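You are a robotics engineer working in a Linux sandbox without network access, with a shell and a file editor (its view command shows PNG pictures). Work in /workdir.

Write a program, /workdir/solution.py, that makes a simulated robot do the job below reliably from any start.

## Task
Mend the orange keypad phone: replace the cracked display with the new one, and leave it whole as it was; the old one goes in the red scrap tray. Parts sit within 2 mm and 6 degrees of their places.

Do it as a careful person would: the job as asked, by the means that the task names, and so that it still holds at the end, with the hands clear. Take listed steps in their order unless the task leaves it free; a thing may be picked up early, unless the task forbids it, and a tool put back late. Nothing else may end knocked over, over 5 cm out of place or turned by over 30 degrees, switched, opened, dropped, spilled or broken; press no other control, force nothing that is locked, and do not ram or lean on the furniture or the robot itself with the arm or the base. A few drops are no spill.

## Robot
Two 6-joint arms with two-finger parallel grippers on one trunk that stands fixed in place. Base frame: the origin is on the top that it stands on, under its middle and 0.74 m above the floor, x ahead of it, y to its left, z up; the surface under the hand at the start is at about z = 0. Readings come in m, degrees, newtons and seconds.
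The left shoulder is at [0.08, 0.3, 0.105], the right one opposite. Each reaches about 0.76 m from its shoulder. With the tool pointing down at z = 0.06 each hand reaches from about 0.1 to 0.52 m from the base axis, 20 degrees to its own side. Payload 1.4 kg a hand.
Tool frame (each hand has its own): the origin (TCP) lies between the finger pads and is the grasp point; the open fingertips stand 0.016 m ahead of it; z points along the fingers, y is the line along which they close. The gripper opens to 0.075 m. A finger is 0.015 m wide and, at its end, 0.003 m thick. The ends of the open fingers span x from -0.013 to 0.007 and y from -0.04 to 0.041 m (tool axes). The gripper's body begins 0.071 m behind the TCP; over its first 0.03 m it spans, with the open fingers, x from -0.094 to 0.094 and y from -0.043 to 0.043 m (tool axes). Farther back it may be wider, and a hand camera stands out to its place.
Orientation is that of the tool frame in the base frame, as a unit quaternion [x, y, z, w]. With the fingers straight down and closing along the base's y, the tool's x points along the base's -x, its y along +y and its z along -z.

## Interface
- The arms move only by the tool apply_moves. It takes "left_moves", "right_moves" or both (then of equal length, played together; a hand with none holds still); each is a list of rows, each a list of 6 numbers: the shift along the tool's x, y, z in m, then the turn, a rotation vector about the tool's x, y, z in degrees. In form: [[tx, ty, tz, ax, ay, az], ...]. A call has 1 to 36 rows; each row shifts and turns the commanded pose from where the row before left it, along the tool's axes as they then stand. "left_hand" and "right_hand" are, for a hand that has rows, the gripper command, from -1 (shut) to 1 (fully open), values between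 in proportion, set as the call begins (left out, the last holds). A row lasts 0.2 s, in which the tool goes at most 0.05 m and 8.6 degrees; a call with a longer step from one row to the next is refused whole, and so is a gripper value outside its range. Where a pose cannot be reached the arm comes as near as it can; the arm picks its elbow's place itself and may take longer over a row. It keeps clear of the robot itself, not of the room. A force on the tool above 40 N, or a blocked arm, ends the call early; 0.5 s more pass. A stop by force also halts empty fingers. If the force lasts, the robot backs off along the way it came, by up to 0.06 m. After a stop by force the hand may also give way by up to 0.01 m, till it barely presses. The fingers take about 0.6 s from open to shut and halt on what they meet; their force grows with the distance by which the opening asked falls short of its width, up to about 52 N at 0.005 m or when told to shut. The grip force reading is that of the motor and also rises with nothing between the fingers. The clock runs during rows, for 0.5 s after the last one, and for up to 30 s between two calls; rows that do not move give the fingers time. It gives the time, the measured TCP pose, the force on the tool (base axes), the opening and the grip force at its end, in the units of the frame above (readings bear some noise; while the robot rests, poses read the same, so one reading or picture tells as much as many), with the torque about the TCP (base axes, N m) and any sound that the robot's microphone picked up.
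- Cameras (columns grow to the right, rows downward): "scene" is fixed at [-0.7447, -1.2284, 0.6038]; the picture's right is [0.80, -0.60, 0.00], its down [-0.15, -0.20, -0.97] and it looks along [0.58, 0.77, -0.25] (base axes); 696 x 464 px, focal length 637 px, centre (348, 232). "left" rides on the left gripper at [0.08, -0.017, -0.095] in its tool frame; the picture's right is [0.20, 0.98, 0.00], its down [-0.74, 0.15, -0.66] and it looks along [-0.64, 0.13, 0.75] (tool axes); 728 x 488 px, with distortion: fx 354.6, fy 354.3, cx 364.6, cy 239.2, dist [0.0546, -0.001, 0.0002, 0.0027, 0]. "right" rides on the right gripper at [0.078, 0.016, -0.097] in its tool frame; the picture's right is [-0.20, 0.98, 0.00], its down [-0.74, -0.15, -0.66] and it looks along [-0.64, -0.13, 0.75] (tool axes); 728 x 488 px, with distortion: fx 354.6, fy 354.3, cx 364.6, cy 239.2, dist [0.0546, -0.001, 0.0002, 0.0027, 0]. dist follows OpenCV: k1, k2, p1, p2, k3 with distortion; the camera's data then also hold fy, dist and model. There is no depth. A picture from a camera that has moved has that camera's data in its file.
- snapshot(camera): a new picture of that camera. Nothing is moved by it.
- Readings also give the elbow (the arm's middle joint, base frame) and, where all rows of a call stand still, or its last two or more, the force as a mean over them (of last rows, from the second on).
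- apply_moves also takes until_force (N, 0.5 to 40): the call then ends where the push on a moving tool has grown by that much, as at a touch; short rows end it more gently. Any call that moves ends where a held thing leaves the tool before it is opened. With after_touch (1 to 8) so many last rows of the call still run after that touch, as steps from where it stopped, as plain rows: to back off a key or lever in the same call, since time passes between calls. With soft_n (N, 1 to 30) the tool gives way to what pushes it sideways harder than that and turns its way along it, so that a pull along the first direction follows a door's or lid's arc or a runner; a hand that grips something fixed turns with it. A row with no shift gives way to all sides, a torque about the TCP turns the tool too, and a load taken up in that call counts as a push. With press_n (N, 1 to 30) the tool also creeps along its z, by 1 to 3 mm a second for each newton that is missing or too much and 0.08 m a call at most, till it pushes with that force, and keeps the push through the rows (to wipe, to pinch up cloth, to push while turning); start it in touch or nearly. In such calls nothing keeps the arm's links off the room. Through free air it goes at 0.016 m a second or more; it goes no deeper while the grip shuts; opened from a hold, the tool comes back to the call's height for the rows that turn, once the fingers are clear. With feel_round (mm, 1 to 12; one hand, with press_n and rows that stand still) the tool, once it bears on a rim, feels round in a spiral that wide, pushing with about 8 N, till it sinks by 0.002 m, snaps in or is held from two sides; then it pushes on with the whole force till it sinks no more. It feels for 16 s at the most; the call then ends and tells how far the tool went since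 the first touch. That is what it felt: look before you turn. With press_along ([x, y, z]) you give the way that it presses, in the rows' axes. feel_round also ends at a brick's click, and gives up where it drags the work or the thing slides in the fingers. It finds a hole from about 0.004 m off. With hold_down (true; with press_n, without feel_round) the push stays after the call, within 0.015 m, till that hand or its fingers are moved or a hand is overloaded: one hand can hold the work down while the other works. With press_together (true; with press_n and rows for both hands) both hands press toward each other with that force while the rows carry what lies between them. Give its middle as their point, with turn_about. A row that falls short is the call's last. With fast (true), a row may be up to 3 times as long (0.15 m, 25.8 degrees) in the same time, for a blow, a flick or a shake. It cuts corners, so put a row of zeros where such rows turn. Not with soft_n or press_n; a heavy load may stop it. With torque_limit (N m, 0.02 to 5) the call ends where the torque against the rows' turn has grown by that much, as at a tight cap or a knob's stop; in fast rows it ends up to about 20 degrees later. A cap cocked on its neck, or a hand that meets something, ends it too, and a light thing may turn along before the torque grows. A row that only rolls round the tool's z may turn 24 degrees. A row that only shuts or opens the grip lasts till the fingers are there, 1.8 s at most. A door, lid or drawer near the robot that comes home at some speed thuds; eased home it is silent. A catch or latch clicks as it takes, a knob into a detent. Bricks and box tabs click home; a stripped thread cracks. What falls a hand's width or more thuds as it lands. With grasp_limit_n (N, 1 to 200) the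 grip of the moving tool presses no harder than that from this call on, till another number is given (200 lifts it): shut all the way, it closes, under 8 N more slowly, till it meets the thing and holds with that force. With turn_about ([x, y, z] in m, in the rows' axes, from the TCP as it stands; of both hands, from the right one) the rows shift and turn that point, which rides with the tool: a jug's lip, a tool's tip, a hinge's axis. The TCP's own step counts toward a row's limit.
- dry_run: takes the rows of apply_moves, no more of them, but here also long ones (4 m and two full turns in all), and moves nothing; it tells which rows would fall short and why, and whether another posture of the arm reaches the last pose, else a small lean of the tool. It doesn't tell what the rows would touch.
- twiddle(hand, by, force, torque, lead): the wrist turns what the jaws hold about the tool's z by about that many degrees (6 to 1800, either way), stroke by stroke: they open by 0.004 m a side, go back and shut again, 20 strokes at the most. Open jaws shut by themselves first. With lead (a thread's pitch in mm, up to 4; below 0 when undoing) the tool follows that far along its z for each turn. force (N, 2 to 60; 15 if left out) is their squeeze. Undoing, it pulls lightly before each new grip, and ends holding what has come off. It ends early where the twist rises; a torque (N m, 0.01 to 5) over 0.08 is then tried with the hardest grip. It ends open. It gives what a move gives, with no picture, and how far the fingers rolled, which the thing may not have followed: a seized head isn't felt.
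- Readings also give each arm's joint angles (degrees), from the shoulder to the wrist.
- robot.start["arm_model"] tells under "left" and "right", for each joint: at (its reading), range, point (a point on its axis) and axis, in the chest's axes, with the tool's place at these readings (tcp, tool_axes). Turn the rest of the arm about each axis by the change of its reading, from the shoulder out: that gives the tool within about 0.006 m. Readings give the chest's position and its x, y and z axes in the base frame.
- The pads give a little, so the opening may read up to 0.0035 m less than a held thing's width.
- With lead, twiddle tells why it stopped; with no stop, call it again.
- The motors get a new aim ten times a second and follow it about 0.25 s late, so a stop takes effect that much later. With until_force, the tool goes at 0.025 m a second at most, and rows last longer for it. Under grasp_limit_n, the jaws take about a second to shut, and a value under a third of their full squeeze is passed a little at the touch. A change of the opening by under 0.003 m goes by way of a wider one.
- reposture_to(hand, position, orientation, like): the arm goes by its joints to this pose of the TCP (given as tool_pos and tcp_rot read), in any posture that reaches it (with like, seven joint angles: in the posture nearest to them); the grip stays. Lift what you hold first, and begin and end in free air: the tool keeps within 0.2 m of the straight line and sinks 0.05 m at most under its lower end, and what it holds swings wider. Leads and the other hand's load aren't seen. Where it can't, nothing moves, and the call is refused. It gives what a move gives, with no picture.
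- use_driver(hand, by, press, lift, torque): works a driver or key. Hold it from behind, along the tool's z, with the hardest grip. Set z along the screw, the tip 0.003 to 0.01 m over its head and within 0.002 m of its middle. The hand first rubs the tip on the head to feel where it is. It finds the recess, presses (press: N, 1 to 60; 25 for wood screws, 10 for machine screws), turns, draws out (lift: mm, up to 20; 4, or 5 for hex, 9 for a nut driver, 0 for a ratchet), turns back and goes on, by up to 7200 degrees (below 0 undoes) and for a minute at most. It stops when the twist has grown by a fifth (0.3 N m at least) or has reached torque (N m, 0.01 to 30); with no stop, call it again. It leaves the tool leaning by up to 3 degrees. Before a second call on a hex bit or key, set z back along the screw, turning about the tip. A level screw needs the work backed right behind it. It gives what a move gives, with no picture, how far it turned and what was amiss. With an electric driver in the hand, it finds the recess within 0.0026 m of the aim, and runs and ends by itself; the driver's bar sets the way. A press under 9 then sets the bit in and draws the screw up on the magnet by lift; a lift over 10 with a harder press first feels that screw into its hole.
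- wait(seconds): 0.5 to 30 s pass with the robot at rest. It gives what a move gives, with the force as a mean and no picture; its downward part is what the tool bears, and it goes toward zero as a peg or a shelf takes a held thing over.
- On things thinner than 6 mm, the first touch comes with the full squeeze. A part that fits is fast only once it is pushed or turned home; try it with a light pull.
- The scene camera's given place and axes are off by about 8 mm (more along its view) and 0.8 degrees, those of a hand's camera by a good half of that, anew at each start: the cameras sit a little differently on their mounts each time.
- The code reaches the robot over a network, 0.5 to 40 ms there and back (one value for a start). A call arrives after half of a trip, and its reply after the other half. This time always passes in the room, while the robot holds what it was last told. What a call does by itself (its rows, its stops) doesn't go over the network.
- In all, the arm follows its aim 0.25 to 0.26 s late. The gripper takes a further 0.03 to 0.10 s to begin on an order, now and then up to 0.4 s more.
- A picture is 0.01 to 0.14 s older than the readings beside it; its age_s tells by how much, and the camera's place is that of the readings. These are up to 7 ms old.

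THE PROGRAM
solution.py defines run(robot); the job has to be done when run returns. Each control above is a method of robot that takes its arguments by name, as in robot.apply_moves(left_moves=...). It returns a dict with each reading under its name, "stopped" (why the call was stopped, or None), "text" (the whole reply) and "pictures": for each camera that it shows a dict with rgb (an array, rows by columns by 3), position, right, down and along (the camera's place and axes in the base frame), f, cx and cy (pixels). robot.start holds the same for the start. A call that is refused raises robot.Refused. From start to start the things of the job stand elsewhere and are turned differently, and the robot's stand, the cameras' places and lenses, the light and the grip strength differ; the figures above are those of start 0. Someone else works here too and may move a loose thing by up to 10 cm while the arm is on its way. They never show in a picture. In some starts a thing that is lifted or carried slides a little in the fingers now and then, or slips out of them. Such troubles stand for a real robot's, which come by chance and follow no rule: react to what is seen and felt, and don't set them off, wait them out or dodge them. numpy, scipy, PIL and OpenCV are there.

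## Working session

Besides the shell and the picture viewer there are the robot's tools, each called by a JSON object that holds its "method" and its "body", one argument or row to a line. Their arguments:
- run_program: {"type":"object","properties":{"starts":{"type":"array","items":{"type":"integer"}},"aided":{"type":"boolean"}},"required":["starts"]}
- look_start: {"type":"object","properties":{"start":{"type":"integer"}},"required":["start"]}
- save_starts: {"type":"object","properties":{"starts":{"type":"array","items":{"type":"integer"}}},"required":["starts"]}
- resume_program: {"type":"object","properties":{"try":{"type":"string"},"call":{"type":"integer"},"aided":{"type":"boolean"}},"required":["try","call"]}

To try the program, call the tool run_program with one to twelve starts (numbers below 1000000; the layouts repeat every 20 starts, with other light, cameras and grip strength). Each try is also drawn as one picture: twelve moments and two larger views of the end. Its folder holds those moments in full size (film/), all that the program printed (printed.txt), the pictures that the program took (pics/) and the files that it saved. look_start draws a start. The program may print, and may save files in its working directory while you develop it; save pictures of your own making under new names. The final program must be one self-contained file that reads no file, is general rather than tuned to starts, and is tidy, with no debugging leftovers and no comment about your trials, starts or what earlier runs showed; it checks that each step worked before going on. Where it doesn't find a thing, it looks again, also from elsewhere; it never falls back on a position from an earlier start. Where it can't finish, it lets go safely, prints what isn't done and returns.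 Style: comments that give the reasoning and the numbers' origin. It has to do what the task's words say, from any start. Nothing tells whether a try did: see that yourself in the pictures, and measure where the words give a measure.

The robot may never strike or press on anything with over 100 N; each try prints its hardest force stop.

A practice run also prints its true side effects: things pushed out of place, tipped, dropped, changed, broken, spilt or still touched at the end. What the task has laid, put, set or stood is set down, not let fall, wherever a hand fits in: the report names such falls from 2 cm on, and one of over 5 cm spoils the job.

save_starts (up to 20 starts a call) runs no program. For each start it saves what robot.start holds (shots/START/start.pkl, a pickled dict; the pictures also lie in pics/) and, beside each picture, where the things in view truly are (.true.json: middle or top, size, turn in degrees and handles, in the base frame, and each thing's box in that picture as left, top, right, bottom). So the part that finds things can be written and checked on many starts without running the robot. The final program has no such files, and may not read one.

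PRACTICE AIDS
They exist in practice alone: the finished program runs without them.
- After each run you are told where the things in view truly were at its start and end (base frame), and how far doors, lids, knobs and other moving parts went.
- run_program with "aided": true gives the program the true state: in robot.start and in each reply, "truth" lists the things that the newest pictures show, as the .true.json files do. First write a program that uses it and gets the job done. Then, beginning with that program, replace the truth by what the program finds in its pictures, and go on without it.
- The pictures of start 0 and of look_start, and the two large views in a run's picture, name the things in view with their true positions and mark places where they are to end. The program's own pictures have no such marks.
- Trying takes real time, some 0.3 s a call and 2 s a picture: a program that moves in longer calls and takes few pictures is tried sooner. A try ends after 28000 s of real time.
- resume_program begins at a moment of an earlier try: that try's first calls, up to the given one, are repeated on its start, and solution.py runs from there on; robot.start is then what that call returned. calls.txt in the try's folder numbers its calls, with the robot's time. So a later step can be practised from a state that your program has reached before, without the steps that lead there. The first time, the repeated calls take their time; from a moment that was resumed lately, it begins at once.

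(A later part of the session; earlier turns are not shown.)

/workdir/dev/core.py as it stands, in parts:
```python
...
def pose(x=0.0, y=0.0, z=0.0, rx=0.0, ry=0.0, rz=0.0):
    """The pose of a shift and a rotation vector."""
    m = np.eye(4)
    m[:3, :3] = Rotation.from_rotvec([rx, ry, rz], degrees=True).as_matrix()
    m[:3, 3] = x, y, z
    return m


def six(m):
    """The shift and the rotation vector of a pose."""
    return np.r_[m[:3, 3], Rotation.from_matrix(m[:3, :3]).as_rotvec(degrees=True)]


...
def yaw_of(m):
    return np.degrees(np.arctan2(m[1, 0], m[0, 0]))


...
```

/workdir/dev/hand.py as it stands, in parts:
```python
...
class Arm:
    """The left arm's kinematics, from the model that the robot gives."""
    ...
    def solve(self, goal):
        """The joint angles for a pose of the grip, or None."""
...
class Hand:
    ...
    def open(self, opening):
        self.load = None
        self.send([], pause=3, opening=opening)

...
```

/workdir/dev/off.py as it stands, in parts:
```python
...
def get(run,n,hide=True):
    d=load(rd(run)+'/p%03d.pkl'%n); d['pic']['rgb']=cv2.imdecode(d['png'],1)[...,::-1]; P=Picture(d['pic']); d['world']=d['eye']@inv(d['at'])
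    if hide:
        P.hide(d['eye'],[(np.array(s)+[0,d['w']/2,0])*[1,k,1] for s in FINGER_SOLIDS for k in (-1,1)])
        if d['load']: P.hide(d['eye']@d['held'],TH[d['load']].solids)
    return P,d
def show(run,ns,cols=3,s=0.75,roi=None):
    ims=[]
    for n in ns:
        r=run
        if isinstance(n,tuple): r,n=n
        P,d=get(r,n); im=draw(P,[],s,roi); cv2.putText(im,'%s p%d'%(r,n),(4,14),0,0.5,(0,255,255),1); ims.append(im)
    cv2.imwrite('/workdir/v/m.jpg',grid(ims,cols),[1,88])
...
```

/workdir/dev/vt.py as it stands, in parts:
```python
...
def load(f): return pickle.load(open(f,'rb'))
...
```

```bash
cd /workdir/dev; cat job.py
```

```text
# ------------------------------------------------------------------ the job

OVER_ALL = 47.0     # a height that clears the phone (41.5), the tallest thing, with the arm's error
# Grips across a part's middle. Near the arm's foot the hand leans away from it; a tip is 12 mm long.
GRIPS = [pose(x, 0, 6 * np.sin(np.radians(lean)), ry=lean) for x, lean in ((0, 0), (5, 0), (5, 7), (5, 14), (5, 21))]


class Job:
    def __init__(self, robot):
        self.hand = Hand(robot)
        self.ready = False                              # whether all things have been found
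        self.where = {}                                 # where each thing was seen last
        self.fitted = {COVER, MAT, RETAINER, OLD}       # the parts that sit in the phone
        self.homes = {}                                 # how each part was seen to sit before it came out
        # How uncertain the six joints' bias and the phone's x, y, z and yaw are.
        self.doubt = np.diag(np.square([2.0] * 6 + [30, 30, 4, 10]))

    # -------------------------------------------------------------- seeing

    def world(self):
        """The pose of the base frame in the camera's frame."""
        return self.hand.eye @ inv(self.hand.at())

    def sight_phone(self, picture, loose=None, learn=True):
        """Corrects the hand's pose by the phone in a picture, in which a loose part may lie on it."""
        hand, phone = self.hand, self.where[PHONE]
        marks = [PHONE.outline] if COVER in self.fitted else [PLATE, RIM]
        marks.append(SEATED_KEYS if MAT in self.fitted else DOMES)
        hidden = picture.shadow(loose[1], loose[0].solids) if loose else None
        at, share, hits = picture.fit(np.vstack(marks), self.world() @ phone, (2, 2, 2, 1, 1, 1), (4, 3, 2), hidden)
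        if share < 0.55 or hits < 50:
            raise Trouble('cannot see the phone in its clamp')
        self.learn(inv(at) @ hand.eye, learn)

    def learn(self, grip, lasting=True):
        """Takes in where the grip was seen in the phone's frame.

        The hand's error comes mostly from a steady bias of each joint, which a Kalman filter estimates
        together with the phone's place. A hand that presses is bent, so nothing lasting is learnt from it."""
        hand = self.hand
        angles = hand.arm.solve(hand.reading())
        if lasting:
            at, slopes = hand.arm.chain(angles + hand.bias)
            seen = self.where[PHONE] @ grip
            swing = np.r_[np.radians(np.cross([0, 0, 1], seen[:3, 3] - self.where[PHONE][:3, 3])), 0, 0, 1]
            slopes = np.c_[slopes, -np.eye(6)[:, :3], -swing]
            noise = np.diag(np.square([0.7, 0.7, 0.7, 0.3, 0.3, 0.3]))      # play in the gears
            gain = self.doubt @ slopes.T @ inv(slopes @ self.doubt @ slopes.T + noise)
            change = gain @ offset(at, seen)
            self.doubt -= gain @ slopes @ self.doubt
            hand.bias += change[:6]
            self.where[PHONE] = moved(self.where[PHONE], np.r_[change[6:9], 0, 0, change[9]])
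        hand.rest = offset(hand.arm.chain(angles + hand.bias)[0], self.where[PHONE] @ grip)

    def measure(self, thing, picture, guess, reach=9.0, slack=0.0):
        """A thing's pose near a guess, or None, and the share of its edges in view that lie where they should."""
        world = self.world()
        lean = 3 if thing is PHONE else 1.5     # the phone is seen before the hand's tilt is known
        hidden, coverage, reaches = np.zeros_like(picture.hidden), 0.3, (6, 4, 3, 2)
        if not isinstance(thing, Part):
            guess = pose(*guess[:3, 3], rz=yaw_of(guess))
        if thing in (BOARD, TRAY):
            # Their edges are rounded, they are too big for a near view, and what lies on them hides more.
            coverage, reaches = 0.13 if thing in self.where else 0.3, (8, 6, 4)
            for part in {COVER, MAT, RETAINER, OLD} - self.fitted - {self.hand.load}:
                hidden |= picture.shadow(world @ self.where[part], part.solids, margin=10)
        guesses = [world @ guess @ pose(rz=yaw) for yaw in range(-6, 7, 2)]
        starts = [world @ guess] + picture.search(thing.outline, guesses, lattice(reach, reach, 6, 1.5), 2)[:2]
        fits = [picture.fit(thing.outline, start, (3, 3, 5, lean, lean, 3), reaches, hidden) for start in starts]
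        at, share, hits = max(fits, key=lambda fit: fit[1] * fit[2])
        least = 0.85 if thing is BOARD else 0.72       # turned by 90 degrees, the board still matches to 0.7
        found = share > least - slack and hits > coverage * len(thing.outline) and looks_right(thing, picture, at)
        return inv(world) @ at if found else None, share

    def spot(self, thing, picture):
        """The places anywhere in a picture where a thing seems to lie, at any yaw."""
        world = self.world()
        cells = lattice(700, 700, 0, 50) + [0, 0, thing.level]
        if isinstance(thing, Part) and self.ready:
            # One that has fallen may also lie on the phone.
            cells = np.vstack([cells, carry_points(self.where[PHONE], lattice(40, 0, 0, 40) + [0, 0, 37])])
        ahead = carry_points(world, cells)
        in_view = (np.abs(picture.project(ahead) - picture.centre) < picture.centre + 20).all(1)
        cells = cells[in_view & (ahead[:, 2] > 60) & (norm(ahead, axis=1) < 380)]
        yaws = range(-90, 90, 8) if thing is TRAY else range(-180, 180, 8)      # the tray's two ends are alike
        guesses = [world @ pose(*cell, rz=yaw) for cell in cells for yaw in yaws]
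        tried = []
        for at in picture.search(thing.outline[::len(thing.outline) // 100 + 1], guesses, lattice(27, 27, 0, 3), 4):
            if all(norm(six(inv(other) @ at) * [1, 1, 1, 0, 0, 0.4]) > 7 for other in tried):
                tried.append(at)
            if len(tried) == 4:
                break
        places = [self.measure(thing, picture, inv(world) @ at, slack=0.07) for at in tried]
        return [at for at, _ in sorted(places, key=lambda place: -place[1]) if at is not None]

    def views(self, around):
        """Takes pictures of the bench, nearest to a point first. The hand keeps to the work's own patch:

        the leaflet stands beyond the tray, and the wall beyond the board."""
        far, left = self.where[PHONE][:2, 3] + [70, 215] if PHONE in self.where else (280, 400)
        bench = [np.array([x, y]) for x in np.linspace(150, far, 3) for y in np.arange(left, -90, -110)]
        around = np.clip(around, (150, -90), (far, left))
        for x, y in [around] + sorted(bench, key=lambda point: norm(point - around)):
            # From this height the camera has the 90 by 200 mm under the hand in clear view. A load stays low.
            goal = pose(x, y, OVER_ALL if self.hand.load else 115)
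            if self.hand.reaches(goal):
                self.travel(goal)
                yield self.hand.look()

    def find(self, thing, viewpoint):
        """Looks for a thing where it was seen last, then all round; each find is confirmed from a viewpoint near it."""
        def guesses():
            last = self.where.get(thing)
            if last is not None:
                yield last
            for picture in self.views((self.where.get(PHONE, self.hand.at()) if last is None else last)[:2, 3]):
                yield from self.spot(thing, picture)

        for guess in guesses():
            goals = (moved(viewpoint(guess), [ahead, 0, 0, 0, 0, 0]) for ahead in (0, 15, 30, 45))
            goal = next(filter(self.hand.reaches, goals), None)
            if goal is not None:
                self.travel(goal)
                picture = self.hand.look()
                at, _ = self.measure(thing, picture, guess, reach=12)
                if at is not None:
                    self.where[thing] = at
                    return picture
        raise Trouble(f'cannot find the {thing.name}')

    # -------------------------------------------------------------- moving

    def travel(self, goal, **options):
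        """Goes up, across and down, with the fingertips or the load's foot just high enough."""
        hand = self.hand
        start = hand.at()
        hang = -carry_points(hand.held, np.vstack(hand.load.solids))[:, 2].min() if hand.load else -4.0
        floor = OVER_ALL + max(hang, 0 if hand.load else 4) + (self.where[PHONE][2, 3] if PHONE in self.where else 0)
        ends = [moved(at, [0, 0, max(floor - at[2, 3], 0), 0, 0, 0]) for at in (start, goal)]
        change = offset(*ends)
        way = [moved(ends[0], change * share) for share in np.linspace(0, 1, 2 + int(norm(change[:2]) / 20))]
        for at in way[1:-1]:
            # The arm meets its own foot if the grip comes within 130 mm of it, or the low camera within 80.
            for point, room in (np.zeros(3), 145), (inv(hand.eye)[:3, 3], 100 if at[2, 3] < 90 else 0):
                x, y, _ = carry_points(at, point) - hand.arm.points[0]
                if abs(y) < room:
                    at[0, 3] += max(np.sqrt(room ** 2 - y ** 2) - x, 0)
        if norm(change[:2]) < 4:
            way = []
        hand.trim[:] = 0
        hand.go(*way, goal, step=25 if hand.load else 35, **options)
        if norm(offset(hand.reading(), hand.command)[:3]) > 8:
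            # In free air, weight and friction leave less than that, so the robot has cut some rows short.
            hand.command = hand.reading()
            hand.go(goal)

    def above(self, at, height=OVER_ALL + 4):
        """The level pose over a place, at its yaw."""
        return pose(at[0, 3], at[1, 3], height + self.where[PHONE][2, 3], rz=yaw_of(at))

    def holding(self, at):
        """The hand's pose that brings its load to a pose."""
        return at @ inv(self.hand.held)

    def load_at(self):
        return self.hand.at() @ self.hand.held

    # -------------------------------------------------------------- steps

    def survey(self):
        """Finds the phone, learns the hand's error from it, and makes sure that all else is there before opening it."""
        hand = self.hand
        hand.open(WIDEST)
        start = hand.at()
        hand.go(pose(200, start[1, 3], 115), step=30)
        picture = self.find(PHONE, lambda at: pose(at[0, 3] - 15, at[1, 3], 90, rz=np.clip(yaw_of(at), -45, 45)))
        if not hand.calibrated:
            raise Trouble('cannot see the fingers')
        grip = inv(self.where[PHONE]) @ hand.at()
        self.where[PHONE] = pose(*self.where[PHONE][:2, 3], 0, rz=yaw_of(self.where[PHONE]))
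        self.learn(grip)
        missing = [BOARD, TRAY, NEW]
        for picture in self.views(self.where[PHONE][:2, 3] - [30, 0]):
            for thing in missing[:]:
                for at in self.spot(thing, picture)[:1]:
                    self.where[thing] = at
                    missing.remove(thing)
            if not missing:
                break
        if missing:
            raise Trouble('cannot find the ' + ', the '.join(thing.name for thing in missing))
        for part in self.fitted:
            self.where[part] = self.where[PHONE] @ part.seat
        self.ready = True

    def in_phone(self, at):
        x, y, z = (inv(self.where[PHONE]) @ at)[:3, 3]
        return abs(x) < 60 and abs(y) < 25 and z > 20

    def locate(self, part):
        """Finds a part and leaves the open hand over it."""
        hand = self.hand
        if abs(hand.opening() - WIDEST) > 3:
            hand.open(WIDEST)
        picture = self.find(part, lambda at: self.above(at))
        if self.in_phone(self.where[part]):
            seen = self.world() @ self.where[part]
            self.fitted.discard(part)
            self.sight_phone(picture, (part, seen))
            self.where[part] = inv(self.world()) @ seen
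            self.homes.setdefault(NEW if part is OLD else part, inv(self.where[PHONE]) @ self.where[part])

    def straddle(self, part, grip):
        """Lowers the open fingers to a grip on a part; tells whether they got there."""
        hand = self.hand
        self.travel(self.where[part] @ pose(z=part.height + 7) @ grip)
        for _ in range(4):
            hand.settle(self.where[part] @ grip, (1.2, 1.2, 0.45))
            at, _ = self.measure(part, hand.look(), self.where[part], reach=3)
            if at is None:
                raise Trouble(f'the {part.name} is no longer between the fingers')
            self.where[part] = at
            miss = (inv(at) @ hand.at() - grip)[:3, 3]
            if (np.abs(miss[:2]) < 2).all() and -0.8 < miss[2] < 0.6:
                return True
            if miss[2] > 3:
                break
        return False

    def pick(self, part):
        """Grips a part across its middle or, if something is in the fingers' way, beside it, and lifts it a little."""
        hand = self.hand
        # The fingertips end a little above the part's foot, so that it reaches its seat before they land on
        # the phone's body. The loose parts' walls are only 3 to 4 mm high: out of the phone they are gripped low.
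        bite = 2.0 if part.snaps else 0.4 if self.in_phone(self.where[part]) else 1.1
        hand.open(part.width + ROOM)
        for along in (0, 0.15, -0.15):
            grips = [pose(along * part.length, 0, bite) @ grip for grip in GRIPS]
            grip = next((grip for grip in grips if hand.reaches(self.where[part] @ grip)), None)
            if grip is not None and self.straddle(part, grip):
                break
        else:
            raise Trouble(f'the fingers do not get down beside the {part.name}')
        start = hand.at()
        hand.held = inv(start) @ self.where[part]
        hand.held[1, 3] = 0
        hand.heard = ''
        hand.shut(part)
        # The snaps let go at about 5 N, which the soft arm builds up over 7 mm.
        hand.go(moved(start, [0, 0, 16, 0, 0, 0]), step=3)
        hand.look()
        self.where[part] = self.load_at()
        if self.where[part][2, 3] - (start @ hand.held)[2, 3] < 5:
            raise Trouble(f'the {part.name} does not come up')

    def let_go(self):
        """Opens the fingers where they stand and rises clear."""
        hand = self.hand
        part = hand.load
        self.where[part] = self.load_at()
        here = hand.at()
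        hand.go(here)
        hand.open(part.width + ROOM)
        hand.go(*[moved(here, [0, 0, up, 0, 0, 0]) for up in (3, 7, 12, max(OVER_ALL + 4 - here[2, 3], 16))])

    def lower(self, goal, deepest=15):
        """Lowers the load from over a pose of the hand till it lands, and lets go."""
        hand = self.hand
        for depth in range(3, deepest + 1, 3):
            hand.send([hand.aim(moved(goal, [0, 0, -depth, 0, 0, 0]))], step=2)
            # It has landed once the hand stays 2 mm above its command, which is more than friction leaves.
            if hand.at()[2, 3] - (goal[2, 3] - depth) > 2:
                return self.let_go()
        raise Trouble(f'the {hand.load.name} finds no ground')

    def set_down(self, thing):
        """Lays the load on its place of the board or in the tray, which is looked at again first."""
        hand = self.hand
        place = PARKING[hand.load] if thing is BOARD else pose(z=4)

        def spot_on(at, share=1.0):
            return pose(*carry_points(at, share * place[:3, 3]), rz=yaw_of(at if thing is BOARD else self.where[PHONE]))

        self.find(thing, lambda at: self.holding(self.above(spot_on(at, 0.4), OVER_ALL)))
        goal = self.holding(spot_on(self.where[thing]))
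        self.travel(moved(goal, [0, 0, 8, 0, 0, 0]))
        hand.settle(moved(goal, [0, 0, 8, 0, 0, 0]), 1.5)
        self.lower(goal)

    def misfit(self, part, at):
        """How far a part's corners lie from their first places: at most sideways, and at most above.

        Both poses were measured alike, so the camera's own error (up to 1.5 mm in height) drops out."""
        corners = block(-part.length / 2, part.length / 2, -part.width / 2, part.width / 2, 0, 0)
        miss = carry_points(inv(self.where[PHONE] @ self.homes[part]) @ at, corners) - corners
        return np.abs(miss[:, :2]).max(), miss[:, 2].max()

    def push(self, part, stages, pivot=(0, 0, 0)):
        """Leads the load through stages: (shift and turn about a pivot, from its seat; force; rows to get there)."""
        hand, phone = self.hand, self.where[PHONE]
        anchor = phone @ part.seat @ pose(*pivot)
        commands = []
        for (a, force_a, _), (b, force_b, count) in zip(stages, stages[1:]):
            for row in np.linspace(np.r_[a, force_a], np.r_[b, force_b], count + 1)[1:]:
                at = anchor @ pose(*row[:6])
                commands.append(hand.aim(self.holding(at @ inv(pose(*pivot))), phone[:3, :3] @ row[6:], at[:3, 3]))
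        hand.send(commands)

    def slide_in(self, part):
        """Puts a loose part between its guides, which leave 0.3 mm of play and have no chamfer.

        The arm can't stop that exactly, so the guides steer. Tilted, the part sets its far left corner down
        3 mm inside them, while its other corners clear their 2 mm. It slides left to the guide, lowers its
        far edge, slides ahead to the guides, and lowers the rest. Half a degree of yaw centres its near end."""
        corner = (part.length / 2, part.width / 2, 0)
        start = (-2.5, -3, 4, -6, 5, 0.5)
        anchor = self.where[PHONE] @ part.seat @ pose(*corner)
        self.hand.settle(self.holding(anchor @ pose(*start) @ inv(pose(*corner))), 0.8)
        self.push(part, [(start, (0, 0, 0), 0),
                         ((-2.5, -3, 0, -6, 5, 0.5), (0, 0, -1.5), 4),
                         ((-2.5, 0.3, 0, -6, 5, 0.5), (0, 3.5, -1.2), 5),
                         ((-2.5, 0.3, 0, 0.5, 5, 0.5), (0, 1.5, -1.5), 5),
                         ((0.3, 0.3, 0, 0.5, 5, 0.5), (4.5, 0.5, -1), 6),
                         ((0.3, 0.3, 0, 0, -0.5, 0.5), (2, 1.5, -2), 6),
                         ((0, 0, 0, 0, 0, 0), (0, 0, -2), 3)], corner)

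    def snap_on(self, part):
        """Lowers a part on its snaps, which draw it in from 1 mm off. Circling under a light push helps them."""
        home = (0, 0, 0, 0, 0, 0)
        start = (0, 0, 6.5, 0, 0, 0)
        self.hand.settle(self.holding(self.where[PHONE] @ part.seat @ pose(*start)), (0.5, 0.5, 1))
        circle = [(home, (1.5 * np.cos(angle), 1.5 * np.sin(angle), -3), 2) for angle in np.radians(range(0, 361, 60))]
        self.push(part, [(start, (0, 0, 0), 0), (home, (0, 0, -2), 6), *circle, (home, (0, 0, -5), 2)])

    def insert(self, part):
        """Seats the load in the phone, and lets go when it is seen to be down and a snap has been heard."""
        hand = self.hand
        home = (0, 0, 0, 0, 0, 0)
        self.travel(self.holding(self.above(self.where[PHONE] @ part.seat, OVER_ALL)))
        self.sight_phone(hand.look())
        for attempt in range(6):
            hand.heard = ''
            (self.snap_on if part.snaps else self.slide_in)(part)
            self.sight_phone(hand.look(), learn=False)
            aside, up = self.misfit(part, self.load_at())
            if part.snaps and aside < 1.2:
                # Twice the force that the snaps need, and a third of what lifts the body out of its clamp.
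                self.push(part, [(home, (0, 0, -5), 0), (home, (0, 0, -11), 4), (home, (0, 0, -2), 4)])
            seated = 'snap' in hand.heard if part.snaps else up < 1.6
            # A part that stays up although it is over its seat is left there, to be gripped anew.
            if aside < 1.2 and (seated or attempt >= 2 and up < 4):
                return self.let_go()
            hand.go(moved(hand.at(), [0, 0, 12, 0, 0, 0]), step=3)
            self.sight_phone(hand.look())
        raise Trouble(f'the {part.name} does not go into its seat')

    def arrived(self, part, target):
        at = self.where[part]
        if target is BOARD:
            return not self.in_phone(at)
        if target is TRAY:
            x, y, z = (inv(self.where[TRAY]) @ at)[:3, 3]
            return abs(x) < TRAY.length / 2 and abs(y) < TRAY.width / 2 and z < 14
        # The camera measures to about 0.5 mm; a part that rests on its guides or snaps stands 2 mm too high.
        aside, up = self.misfit(part, at)
        seated = aside < 1.2 and (up < 1.8 and 'snap' in self.hand.heard if part.snaps else up < 1.5)
        if seated:
            self.fitted.add(part)
        return seated

    def bring(self, part, target):
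        """Moves a part to the phone, the board or the tray, and looks whether it is there."""
        self.locate(part)
        for _ in range(3):
            if self.arrived(part, target):
                return
            self.pick(part)
            if target is PHONE:
                self.insert(part)
            else:
                self.set_down(target)
            self.locate(part)
        if not self.arrived(part, target):
            raise Trouble(f'the {part.name} does not stay where it is put')

    def free_hand(self):
        """Lays down what is still held, in its own place if that can be found, and rises."""
        hand = self.hand
        if hand.load:
            try:
                self.set_down(TRAY if hand.load is OLD else BOARD)
            except Trouble as trouble:
                print(trouble)
        if hand.load:
            self.lower(hand.at(), deepest=75)
        self.rise(OVER_ALL + 4)

    def rise(self, height):
        here = self.hand.at()
        self.hand.go(moved(here, [0, 0, max(height - here[2, 3], 0), 0, 0, 0]))


def run(robot):
    job = Job(robot)
    # The leaflet's order, backward and then forward. A step that is already done costs only a look.
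    steps = [(COVER, BOARD), (MAT, BOARD), (RETAINER, BOARD), (OLD, TRAY),
             (NEW, PHONE), (RETAINER, PHONE), (MAT, PHONE), (COVER, PHONE)]
    beneath = {RETAINER: NEW, COVER: MAT}
    for _ in range(8):
        try:
            job.free_hand()
            if not job.ready:
                job.survey()
            while steps:
                job.bring(*steps[0])
                steps.pop(0)
            break
        except Trouble as trouble:
            print(f'{trouble}; trying again')
            part, target = steps[0]
            if target is PHONE and part.snaps:
                # The loose part beneath may have been shifted, and then no snap can take.
                steps[:0] = [(part, BOARD), (beneath[part], PHONE)]
    try:
        job.free_hand()
        job.rise(100)
    except Trouble as trouble:
        print(f'{trouble}; the hand stays where it is')
    if steps:
        print('Not done:', ', '.join(f'{part.name} to the {target.name}' for part, target in steps))
    else:
        print('Done: the phone has its new display, and the cracked one lies in the scrap tray.')
```

```bash
cd /workdir/dev; cat dbg.py off.py sum.sh mk.sh drop.py ed.py t_tray.py
```

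```text
# ---- development only
import pickle, time, traceback
np.set_printoptions(precision=1, suppress=True, linewidth=200)
LOG = open('log.txt', 'w'); STATE = dict(n=0, call=0, job=None, t0=time.time())
def log(*a):
    print(*a, file=LOG, flush=True)
def _wrap(cls, name, after=None, before=None):
    f = getattr(cls, name)
    def g(self, *a, **k):
        if before: before(self, *a, **k)
        r = f(self, *a, **k)
        if after: after(self, r, *a, **k)
        return r
    setattr(cls, name, g)
def _init(self, r, *a): STATE['job'] = self
_wrap(Job, '__init__', _init)
_P = Picture.__init__
def _pinit(self, data):
    _P(self, data); STATE['n'] += 1; self.n = STATE['n']; j = STATE['job']
    if j:
        h = j.hand
        pickle.dump(dict(pic={k: v for k, v in data.items() if k != 'rgb'}, eye=h.eye, at=h.at(), w=h.opening(), load=h.load and h.load.name, held=h.held,
                         where={t.name: m for t, m in j.where.items()}, fitted=[p.name for p in j.fitted], png=cv2.imencode('.png', data['rgb'][..., ::-1])[1]), open('p%03d.pkl' % self.n, 'wb'))
Picture.__init__ = _pinit
FITS = []
_wrap(Picture, 'fit', lambda s, r, o, *a, **k: FITS.append((r[1], r[2], r[2] / len(o))))
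def _best():
    b = max(FITS, key=lambda f: f[0] * f[1]) if FITS else (0, 0, 0); FITS.clear(); return '%.2f/%.2f' % (b[0], b[2])
_clear = lambda *a, **k: FITS.clear()
def _rel(j, m): return six(inv(j.where[PHONE]) @ m) if PHONE in j.where else six(m)
_wrap(Job, 'measure', lambda s, r, t, p, g, **k: log('  p%d measure' % p.n, t.name, _best(), 'guess', _rel(s, g)[[0, 1, 2, 5]], None if r[0] is None else _rel(s, r[0]), 'hand', None if r[0] is None else six(inv(r[0]) @ s.hand.at())), _clear)
_wrap(Job, 'sight_phone', lambda s, r, p, *a, **k: log('  p%d phone' % p.n, _best(), 'rest', s.hand.rest), _clear)
_wrap(Hand, 'see_load', lambda s, r, p: log('  p%d held' % p.n, _best(), six(r)), _clear)
_wrap(Job, 'misfit', lambda s, r, p, at: log('  misfit', p.name, '%.2f %.2f' % r, six(inv(s.where[PHONE] @ p.seat) @ at), s.hand.heard, 'IN' if s.hand.load else 'FREE'))
_wrap(Hand, 'shut', lambda s, r, p: log('  shut %.1f' % s.opening()))
_wrap(Job, 'survey', lambda s, r: log('bias', s.hand.bias, 'phone', six(s.where[PHONE]), 'eye', six(inv(s.hand.eye))))
for _n in ('bring', 'pick', 'insert', 'set_down', 'free_hand', 'let_go'):
    _wrap(Job, _n, None, lambda s, *a, _n=_n: log('%s t=%.0f real=%.0f c%d' % (_n, s.hand.reply['time_s'], time.time() - STATE['t0'], STATE['call']), *[x.name for x in a if isinstance(x, Thing)]))
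_T = Trouble.__init__
def _tinit(self, m):
    _T(self, m); r = STATE['job'].hand.reply; log('TROUBLE', m, '| t', r['time_s'], 'stopped', r['stopped'], 'heard', r.get('heard'), 'hand', _rel(STATE['job'], STATE['job'].hand.at()))
Trouble.__init__ = _tinit

MOVES = open('moves.txt', 'w')
class _Spy:
    def __init__(self, r): self.r = r; self.n = 0
    def __getattr__(self, k):
        f = getattr(self.r, k)
        if k in ('start', 'Refused'): return f
        def g(**a):
            r = f(**a); self.n += 1
            if k == 'apply_moves':
                ex = {q: v for q, v in r.items() if v and not q.startswith(('left_', 'right', 'chest', 'left joints', 'text', 'time', 'pictures', 'stops so', 'head'))}
                print(self.n, r['time_s'], len(a['left_moves']), a.get('left_hand'), r['left_tool_pos'], r['left_wrist_force'], r['left_opening'], r['left_grip_force'], ex or '', file=MOVES, flush=True)
                if ex and list(ex) != ['heard']: log('  REPLY', self.n, ex)
                elif ex: log('  heard', ex['heard'])
            STATE['call'] = self.n
            return r
        return g
_run = run
def run(robot):
    try: _run(_Spy(robot))
    finally: log('END t=%.0f real=%.0f' % (STATE['job'].hand.reply['time_s'], time.time() - STATE['t0']))
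# offline access to dbg pickles
exec(open('/workdir/dev/core.py').read()); exec(open('/workdir/dev/things.py').read()); exec(open('/workdir/dev/hand.py').read()); exec(open('/workdir/dev/job.py').read()); exec(open('/workdir/dev/vt.py').read())
TH={t.name:t for t in (COVER,MAT,RETAINER,OLD,NEW,PHONE,TRAY,BOARD)}
def rd(run): return glob.glob('/workdir/runs/%s*'%run)[0]
def get(run,n,hide=True):
    d=load(rd(run)+'/p%03d.pkl'%n); d['pic']['rgb']=cv2.imdecode(d['png'],1)[...,::-1]; P=Picture(d['pic']); d['world']=d['eye']@inv(d['at'])
    if hide:
        P.hide(d['eye'],[(np.array(s)+[0,d['w']/2,0])*[1,k,1] for s in FINGER_SOLIDS for k in (-1,1)])
        if d['load']: P.hide(d['eye']@d['held'],TH[d['load']].solids)
    return P,d
def show(run,ns,cols=3,s=0.75,roi=None):
    ims=[]
    for n in ns:
        r=run
        if isinstance(n,tuple): r,n=n
        P,d=get(r,n); im=draw(P,[],s,roi); cv2.putText(im,'%s p%d'%(r,n),(4,14),0,0.5,(0,255,255),1); ims.append(im)
    cv2.imwrite('/workdir/v/m.jpg',grid(ims,cols),[1,88])
import re,types
class FakeJob(Job):
    def __init__(s,d):
        s.d=d; s.where={TH[k]:v.copy() for k,v in d['where'].items()}; s.fitted={TH[k] for k in d['fitted']}
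        s.hand=types.SimpleNamespace(load=TH.get(d['load']),eye=d['eye'],held=d['held']); s.seen=None
    def world(s): return s.d['world']
    def learn(s,grip,lasting=True): s.seen=s.hand.eye@inv(grip)
def logs(*runs): return sorted(sum([glob.glob('/workdir/runs/%s_*/log.txt'%r) for r in runs],[]))
def pmap(f,xs):
    import multiprocessing as mp
    cv2.setNumThreads(1)
    with mp.get_context('fork').Pool() as p: return p.map(f,xs)
#!/bin/bash
for d in /workdir/runs/$1_*; do echo "== $(basename $d) $(grep END $d/log.txt) n=$(ls $d/p*.pkl | wc -l)"; grep -E "^TROUBLE|REPLY" $d/log.txt | grep -v "head pan" | head -12 | cut -c1-${2:-140}; grep "heard" $d/log.txt | grep -v "head pan\|TROUBLE\|heard pop$\|heard snap$" | cut -c1-100; grep -E "misfit.* -?[0-9]\.[0-9]* -?[0-9]\.[0-9]* \[" $d/log.txt | awk '{for(i=1;i<=NF;i++) if($i ~ /^[0-9-]/){printf "%s %s/%s%s ", substr($(i-1),1,3), $i, $(i+1), ($NF=="IN"?"":"f"); break}} END{print ""}'; done
#!/bin/bash
cd /workdir; if [ "$1" = final ]; then cat dev/core.py dev/things.py dev/hand.py dev/job.py > solution.py; else cat dev/core.py dev/things.py dev/hand.py dev/job.py dev/dbg.py > solution.py; fi
python3 -c "import ast;ast.parse(open('solution.py').read())"

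# ---- development only: lets the load fall once in mid-carry
_send = Hand.send; DROP = {}
def _dsend(self, commands, step=20.0, pause=1, opening=None):
    if not DROP:
        rng = np.random.default_rng(int(self.robot.start['pictures']['left']['rgb'].astype(np.int64).sum() % 100003))
        DROP.update(k=int(rng.integers(8)), f=rng.uniform(0.15, 0.95))
    if self.load and len(commands) > 5 and step == 25:
        DROP['k'] -= 1
        if DROP['k'] == -1:
            n = int(DROP['f'] * len(commands)); part = self.load
            _send(self, commands[:n + 1], step, 0); log('DROP', part.name, _rel(STATE['job'], self.at() @ self.held))
            self.robot.apply_moves(left_moves=[[0] * 6] * 2, left_hand=float(2 * (part.width + 6) / 75 - 1))
            self.robot.apply_moves(left_moves=[[0] * 6] * 4, left_hand=-1)
            commands = commands[n + 1:]
    return _send(self, commands, step, pause, opening)
Hand.send = _dsend
def sub(f, a, b):
    f = '/workdir/dev/' + f + '.py'; s = open(f).read(); assert s.count(a) == 1, (f, s.count(a), a); open(f, 'w').write(s.replace(a, b))
exec(open('/workdir/dev/off.py').read())
np.set_printoptions(precision=2,suppress=True,linewidth=200)
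import sys
jobs=[]
for f in logs('026','027','028'):
    run=f.split('/')[3]; seen=set()
    for l in open(f):
        m=re.match(r'  p(\d+) measure (scrap tray|parts board)',l)
        if m and (m[1],m[2]) not in seen: seen.add((m[1],m[2])); jobs.append((run,int(m[1]),m[2]))
def one(j):
    P,d=get(j[0],j[1]); J=FakeJob(d); t=TH[j[2]]
    if t not in J.where or j[1]<8: return None
    at,sh=J.measure(t,P,J.where[t],reach=12)
    wr=max(J.measure(t,P,J.where[t]@pose(x,y,0,0,0,rz),reach=12)[1]*(J.measure(t,P,J.where[t]@pose(x,y,0,0,0,rz),reach=12)[0] is not None) for x,y,rz in ((35,0,0),(0,35,0),(0,0,90)))
    return j,sh,at is not None,wr,None if at is None else six(inv(J.where[t])@at)
R=[r for r in pmap(one,jobs) if r]
for n in ('scrap tray','parts board'):
    print(n,np.sort([r[1] for r in R if r[0][2]==n])[:25], 'false',np.sort([r[3] for r in R if r[0][2]==n])[::-1][:25])
for r in R:
    if not r[2] or np.abs(r[4]).max()>8: print(r)
```

```bash
cd /workdir; grep -n -A14 "^set_down.*scrap" runs/031_start1012/log.txt | head -40 | cut -c1-190; echo; grep -n -B22 -A12 -m1 "TROUBLE" runs/031_start1502/log.txt | cut -c1-200
```

```text
65:set_down t=129 real=269 c111 scrap tray
66-  p22 held 0.92/0.62 [ 1.2  0.1 -0.8  0.5 -0.1  0.5]
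67-  p22 measure scrap tray 0.97/0.60 guess [  70.8 -145.7   -2.4    1.5] [  64.1 -153.4    0.7    0.9    0.4    0. ] hand [ 4.7  8.7 49.  -1.3 -0.6 -0.9]
68-let_go t=136 real=286 c117
69-  p23 measure cracked display 0.95/0.95 guess [ -55.2 -104.2    4.1   26. ] None hand None
70-  p23 measure cracked display 0.87/0.87 guess [  69.5 -150.2    4.1    2. ] [  63.4 -148.1    6.3    0.3    0.5   -0.5] hand [-122.3   35.   102.9   -0.5   -0.7   -1.7]
71-  p23 measure cracked display 0.67/0.67 guess [  72.  -150.7    4.1  178. ] [  69.7 -148.2    4.9    0.5   -0.4  179.6] hand [128.2 -35.3 104.7   0.7  -0.7 178.2]
72-  p23 measure cracked display 0.53/0.53 guess [ -50.5 -100.     4.1 -150. ] None hand None
73-  p24 measure cracked display 0.94/0.94 guess [ -45.9 -109.6    4.1   26. ] None hand None
74-  p24 measure cracked display 0.84/0.84 guess [ -51.5 -103.     4.1   26. ] None hand None
75-  p24 measure cracked display 0.56/0.56 guess [ -43.4 -106.2    4.1 -150. ] None hand None
76-  p24 measure cracked display 0.75/0.75 guess [  72.4 -147.1    4.1    2. ] [  69.4 -145.1    5.5    0.9    0.4   -0.8] hand [-127.4  142.5  104.6   -0.8   -0.3   -1.2]
77-  p25 measure cracked display 0.90/0.90 guess [ -40.4 -100.3    4.1   26. ] None hand None
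78-  p25 measure cracked display 0.86/0.86 guess [ -48.8 -101.6    4.1   26. ] None hand None
79-  p25 measure cracked display 0.69/0.69 guess [ -42.3 -102.2    4.1 -150. ] None hand None

67-  p21 measure cracked display 0.98/0.98 guess [19.5  1.  34.8  0.5] [23.5 -0.2 35.   0.3  0.1  0.1] hand [-3.8  1.7 15.9 -0.4  0.   0.2]
68-  p21 phone 0.97/0.71 rest [ 0.4  0.3  0.  -0.1  0.1  0.1]
69-pick t=124 real=316 c99 cracked display
70-  p22 measure cracked display 0.98/0.98 guess [23.8 -0.1 35.   0.1] [24.3  0.2 34.9  0.2  0.2  0.3] hand [-1.  -0.4  0.6 -0.2 -0.2 -0.1]
71-  shut 32.8
72-  p23 held 0.99/0.66 [ 0.5 -0.1  0.   0.3  0.5  0.3]
73-set_down t=135 real=335 c109 scrap tray
74-  p24 held 0.96/0.65 [ 0.4 -0.1  0.2  0.3  0.6  0.3]
75-  p24 measure scrap tray 0.96/0.60 guess [  68.9 -148.7   -1.5    0.3] [  69.1 -151.3    1.4    0.6    0.8    0.1] hand [-0.   4.8 46.1 -0.8 -1.5 -0.1]
76-let_go t=142 real=350 c115
77-  p25 measure cracked display 0.97/0.97 guess [  69.9 -151.7    6.7    0.2] [  71.1 -150.3    5.6    0.     0.3    0.2] hand [-0.6 -0.9 47.  -0.2 -0.8 -0.1]
78-bring t=149 real=361 c122 new display orange phone
79-  p26 measure new display 1.00/1.00 guess [-95.7 -89.7  12.2 -16.3] [-94.5 -92.3  16.   -0.2   0.2 -16.7] hand [-0.   3.1 33.8  0.4 -0.   0.3]
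80-  misfit new display 124.18 -18.55 [-118.5  -92.3  -18.5   -0.2    0.2  -16.7]  FREE
81-pick t=152 real=368 c125 new display
82-  p27 measure new display 1.00/1.00 guess [-94.5 -92.3  16.  -16.7] [-94.5 -92.8  16.1  -0.1   0.5 -16.6] hand [ 0.6  1.   1.3  0.1 -0.4  0.2]
83-  shut 32.8
84-  p28 held 0.93/0.64 [-0.2 -0.1 -1.5 -0.1  0.2  0.3]
85-insert t=162 real=383 c134 new display
86-  p29 held 0.98/0.68 [-0.5 -0.1 -1.1 -0.   0.5  0.4]
87-  p29 phone 1.00/0.47 rest [-0.3 -0.5  0.   0.  -0.  -0.2]
88-  REPLY 137 {'stopped': 'stopped in row 3 (left hand): the held thing left the tool; the commanded pose is now the measured one', 'stopped in row 3 (left hand)': 'the held thing left the tool; the 
89:TROUBLE the new display slipped out of the fingers | t 166.0 stopped stopped in row 3 (left hand): the held thing left the tool; the commanded pose is now the measured one heard None hand [22.6 -2.
90-free_hand t=166 real=392 c137
91-bring t=167 real=393 c138 new display orange phone
92-  p30 measure new display 0.25/0.25 guess [-94.8 -90.4  29.7 -16.5] None hand None
93-  p31 measure new display 0.77/0.77 guess [113.6 -15.2   4.8 163.2] [117.6 -16.1  -2.1   1.1  -0.1 168.6] hand [ 196.1  114.3  111.1   -1.    -0.2 -169.5]
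94-  p31 measure new display 0.73/0.73 guess [113.1 -19.3   4.8 179.2] [118.4 -15.9  -2.6   1.1  -0.8 169.6] hand [ 198.7  110.5  112.3   -1.     0.5 -170.5]
95-  p31 measure new display 0.75/0.75 guess [108.4 -21.7   4.8 163.2] [119.3 -15.7  -3.3   0.9  -0.4 168.6] hand [ 197.4  114.6  113.2   -0.8    0.1 -169.5]
96-  p31 measure new display 0.48/0.48 guess [112.  -18.5   4.8  75.2] None hand None
97-  p32 measure new display 0.71/0.71 guess [108.4 -21.7   4.8 163.2] [118.5 -17.   -3.8   1.2   0.  168. ] hand [ 221.4  143.7  112.9   -1.1    0.1 -168.9]
98-  p32 measure new display 0.77/0.77 guess [  76.2 -154.8    4.8  179.2] None hand None
99-  p32 measure new display 0.89/0.89 guess [  70.9 -148.9    4.8    3.2] None hand None
100-  p32 measure new display 0.63/0.63 guess [105.8 -25.3   4.8 -12.8] None hand None
101-  p33 measure new display 0.87/0.85 guess [  74.1 -151.7    4.8    3.2] None hand None
```

```bash
cd /workdir/runs/031_start1012; ls | head -20 | tr '\n' ' '; sed -n 112,135p calls.txt | cut -c1-260; grep -n "^11[0-9] \|^12[0-9] " moves.txt | cut -c1-200; grep bias log.txt; grep -c . log.txt
```

```text
calls.txt film film.png log.txt moves.txt p001.pkl p002.pkl p003.pkl p004.pkl p005.pkl p006.pkl p007.pkl p008.pkl p009.pkl p010.pkl p011.pkl p012.pkl p013.pkl p014.pkl p015.pkl 112 128.8 s dry_run
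113 131.5 s apply_moves
114 131.5 s snapshot
115 133.3 s apply_moves
116 134.3 s apply_moves
117 136.2 s apply_moves
118 137.1 s apply_moves
119 138.4 s apply_moves
120 140.2 s apply_moves
121 141.5 s apply_moves
122 141.6 s dry_run
123 144.1 s apply_moves
124 144.1 s snapshot
125 147.3 s dry_run
126 149.6 s apply_moves
127 149.6 s snapshot
128 152.6 s dry_run
129 155.6 s apply_moves
130 155.6 s snapshot
131 158.4 s dry_run
132 160.8 s apply_moves
133 160.8 s snapshot
134 163.5 s dry_run
135 168.3 s apply_moves
73:110 128.7 7 None [0.3311, 0.1924, 0.0666] [-0.1, 1.2, -0.3] 0.0328 53.1 
74:113 131.5 11 None [0.3845, 0.0549, 0.0692] [-2.6, 0.8, -0.9] 0.0328 52.7 
75:115 133.3 5 None [0.3793, 0.0476, 0.035] [-1.5, 0.1, 0.4] 0.0328 52.9 
76:116 134.3 2 None [0.3774, 0.0486, 0.0316] [1.0, -0.6, 0.6] 0.0328 53.0 
77:117 136.2 7 None [0.3772, 0.0488, 0.0245] [0.3, -0.3, 2.2] 0.0328 52.7 
78:118 137.1 2 None [0.3774, 0.0492, 0.0246] [1.4, -2.4, 0.9] 0.0328 53.3 
79:119 138.4 3 0.14666666666666672 [0.3768, 0.0497, 0.0233] [0.6, -0.3, 0.7] 0.0429 0.2 
80:120 140.2 6 None [0.377, 0.0494, 0.0623] [0.4, -0.4, -0.6] 0.0429 0.1 
81:121 141.5 3 1.0 [0.3778, 0.0489, 0.0649] [-0.7, 0.4, -0.2] 0.0749 0.0 
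82:123 144.1 10 None [0.2575, 0.087, 0.1289] [1.3, -0.1, 0.7] 0.0749 0.2 
83:126 149.6 9 None [0.2537, 0.1905, 0.1316] [0.2, 0.0, 0.6] 0.0749 0.0 
84:129 155.6 12 None [0.1327, 0.0947, 0.1288] [-0.9, 1.2, -0.3] 0.0749 0.1 
bias [ 0.2 -0.8 -0.5 -4.   1.8 -0. ] phone [326.3 192.4   3.1   0.    0.    3.9] eye [-76.7 -19.9 102.2  93.6 114.9  43.3]
316
```

```bash
cd /workdir/runs/031_start1502; grep -n "^13[0-9] " moves.txt | cut -c1-330; sed -n 88,89p log.txt; cd /workdir; python3 -c "
exec(open('dev/off.py').read())
show('031_start1502',[28,29,30,31],2,1.0)
"
```

```text
81:130 157.2 2 None [0.1698, 0.1088, 0.035] [0.6, 0.0, 0.9] 0.0428 0.2 
82:132 159.5 6 -1.0 [0.1691, 0.1084, 0.035] [0.2, -0.9, 2.5] 0.0328 56.1 
83:133 161.5 7 None [0.1693, 0.1094, 0.0485] [-0.4, -0.2, -0.2] 0.0328 55.6 
84:135 164.3 11 None [0.282, 0.1931, 0.0667] [-1.2, -0.3, 1.0] 0.0328 55.7 
85:137 166.0 3 None [0.2822, 0.1925, 0.0622] [-0.8, -0.2, 0.0] 0.0 39.1 {'stopped': 'stopped in row 3 (left hand): the held thing left the tool; the commanded pose is now the measured one', 'stopped in row 3 (left hand)': 'the held thing left the tool; the commanded pose is now the measured one'}
86:138 166.9 2 None [0.2824, 0.1926, 0.066] [-0.3, -0.2, -0.1] 0.0 39.2 
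87:139 168.5 3 1.0 [0.2819, 0.1924, 0.067] [-0.7, 0.1, -0.4] 0.0749 0.1 
  REPLY 137 {'stopped': 'stopped in row 3 (left hand): the held thing left the tool; the commanded pose is now the measured one', 'stopped in row 3 (left hand)': 'the held thing left the tool; the commanded pose is now the measured one'}
TROUBLE the new display slipped out of the fingers | t 166.0 stopped stopped in row 3 (left hand): the held thing left the tool; the commanded pose is now the measured one heard None hand [22.6 -2.  43.8 -5.7  4.3  0.4]
```

View /workdir/v/m.jpg

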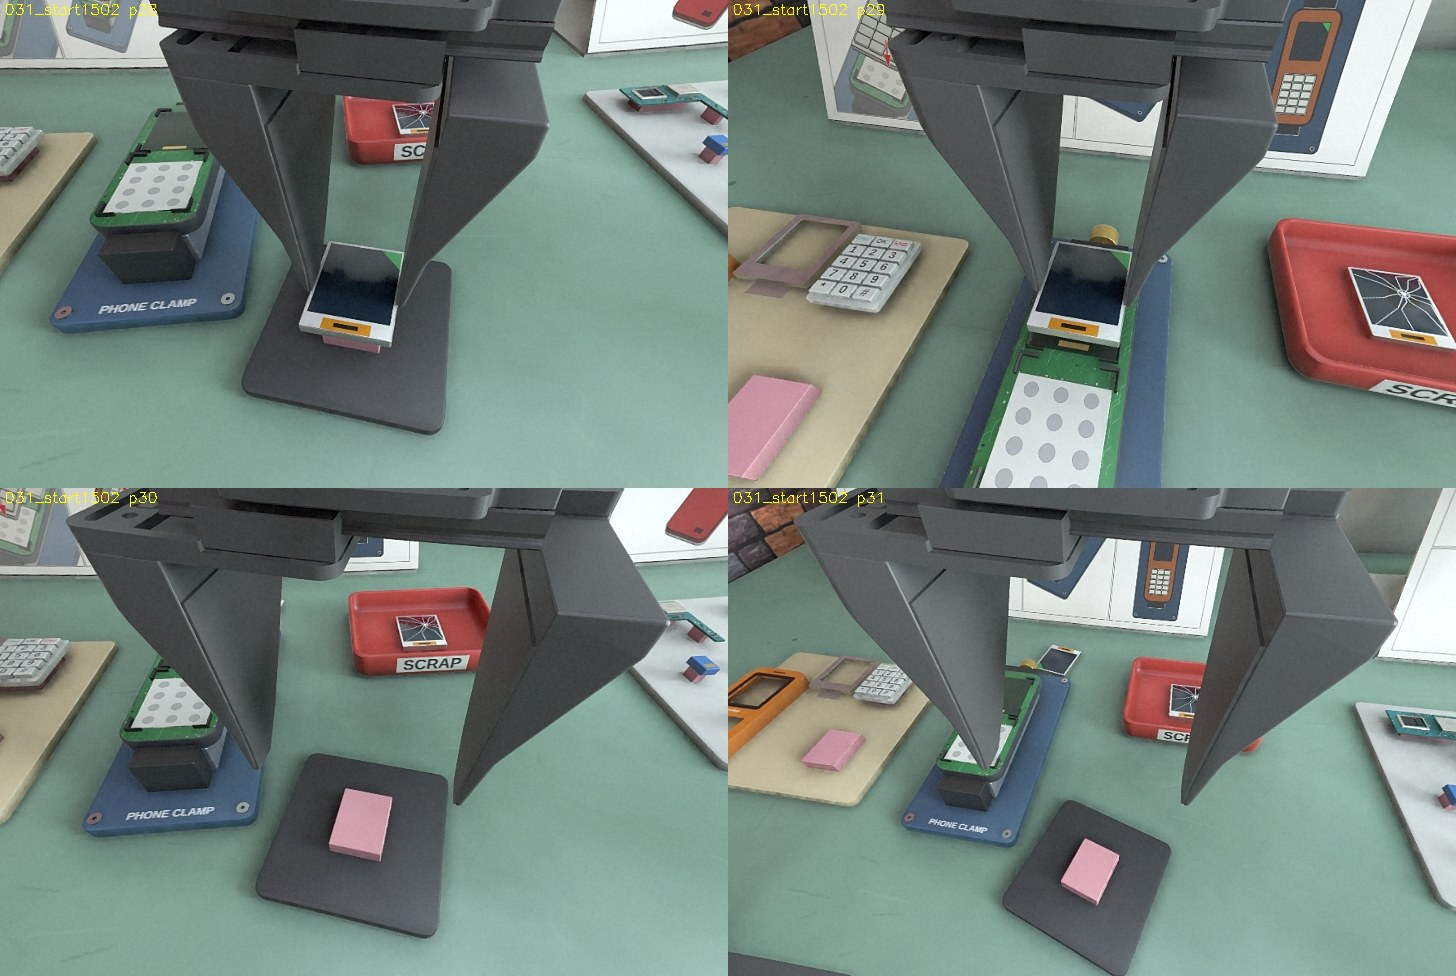

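```bash
cd /workdir; ls shots | head -30 | tr '\n' ' '; cat > /tmp/a.py <<'E'
exec(open('/workdir/dev/off.py').read())
import pickle
np.set_printoptions(precision=1,suppress=True,linewidth=200)
s=pickle.load(open('/workdir/shots/12/start.pkl','rb'))
A=Arm(s); print(A.home,A.limits)
P,d=get('031_start1012',23); print({k:six(v) for k,v in d['where'].items()})
at=d['where']['cracked display']
for z in (20,54,80,115):
  for ah in (0,15,45):
    g=pose(at[0,3]+ah,at[1,3],z,rz=yaw_of(at)); print(z,ah,A.solve(g))
E
python3 /tmp/a.py
```

```text
0 1 10 11 12 13 14 15 16 17 18 19 2 3 4 5 6 7 8 9 [ 0.3 25.7 74.9 80.2 90.4  0.5] [[-148.  173.]
 [ -88.  118.]
 [   2.  175.]
 [ -88.   88.]
 [   2.  178.]
 [-118.  118.]]
{'orange phone': array([331.7, 192.1,   2.9,   0. ,   0. ,   2. ]), 'parts board': array([330.9, 355.8,   4. ,   0.8,   0.4,   2.4]), 'scrap tray': array([401.1,  41. ,   3.6,   0.9,   0.4,   2. ]), 'new display': array([281.1,  87.5,  16.7,   0.2,  -0.4,  30.7]), 'front cover': array([309.5, 411.1,   8.5,   0.8,   0.4,   4.1]), 'retainer': array([377.5, 363.6,   9. ,   0.6,  -1.1,   2. ]), 'key mat': array([371. , 306.5,  16.2,   0.2,   0. ,   3.5]), 'cracked display': array([400.4,  42. ,   7.3,   0. ,  -0.4,   1.7])}
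20 0 [33.6 46.4 59.9 73.7 90.  35.3]
20 15 [32.6 50.4 52.7 76.9 90.  34.3]
20 45 [30.8 62.2 30.6 87.2 90.  32.5]
54 0 [33.6 46.7 51.7 81.6 90.  35.3]
54 15 [32.6 51.6 42.9 85.5 90.  34.3]
54 45 None
80 0 [33.6 48.3 42.8 88.9 90.  35.3]
80 15 [32.6 55.  30.3 94.6 90.  34.3]
80 45 None
115 0 None
115 15 None
115 45 None
```

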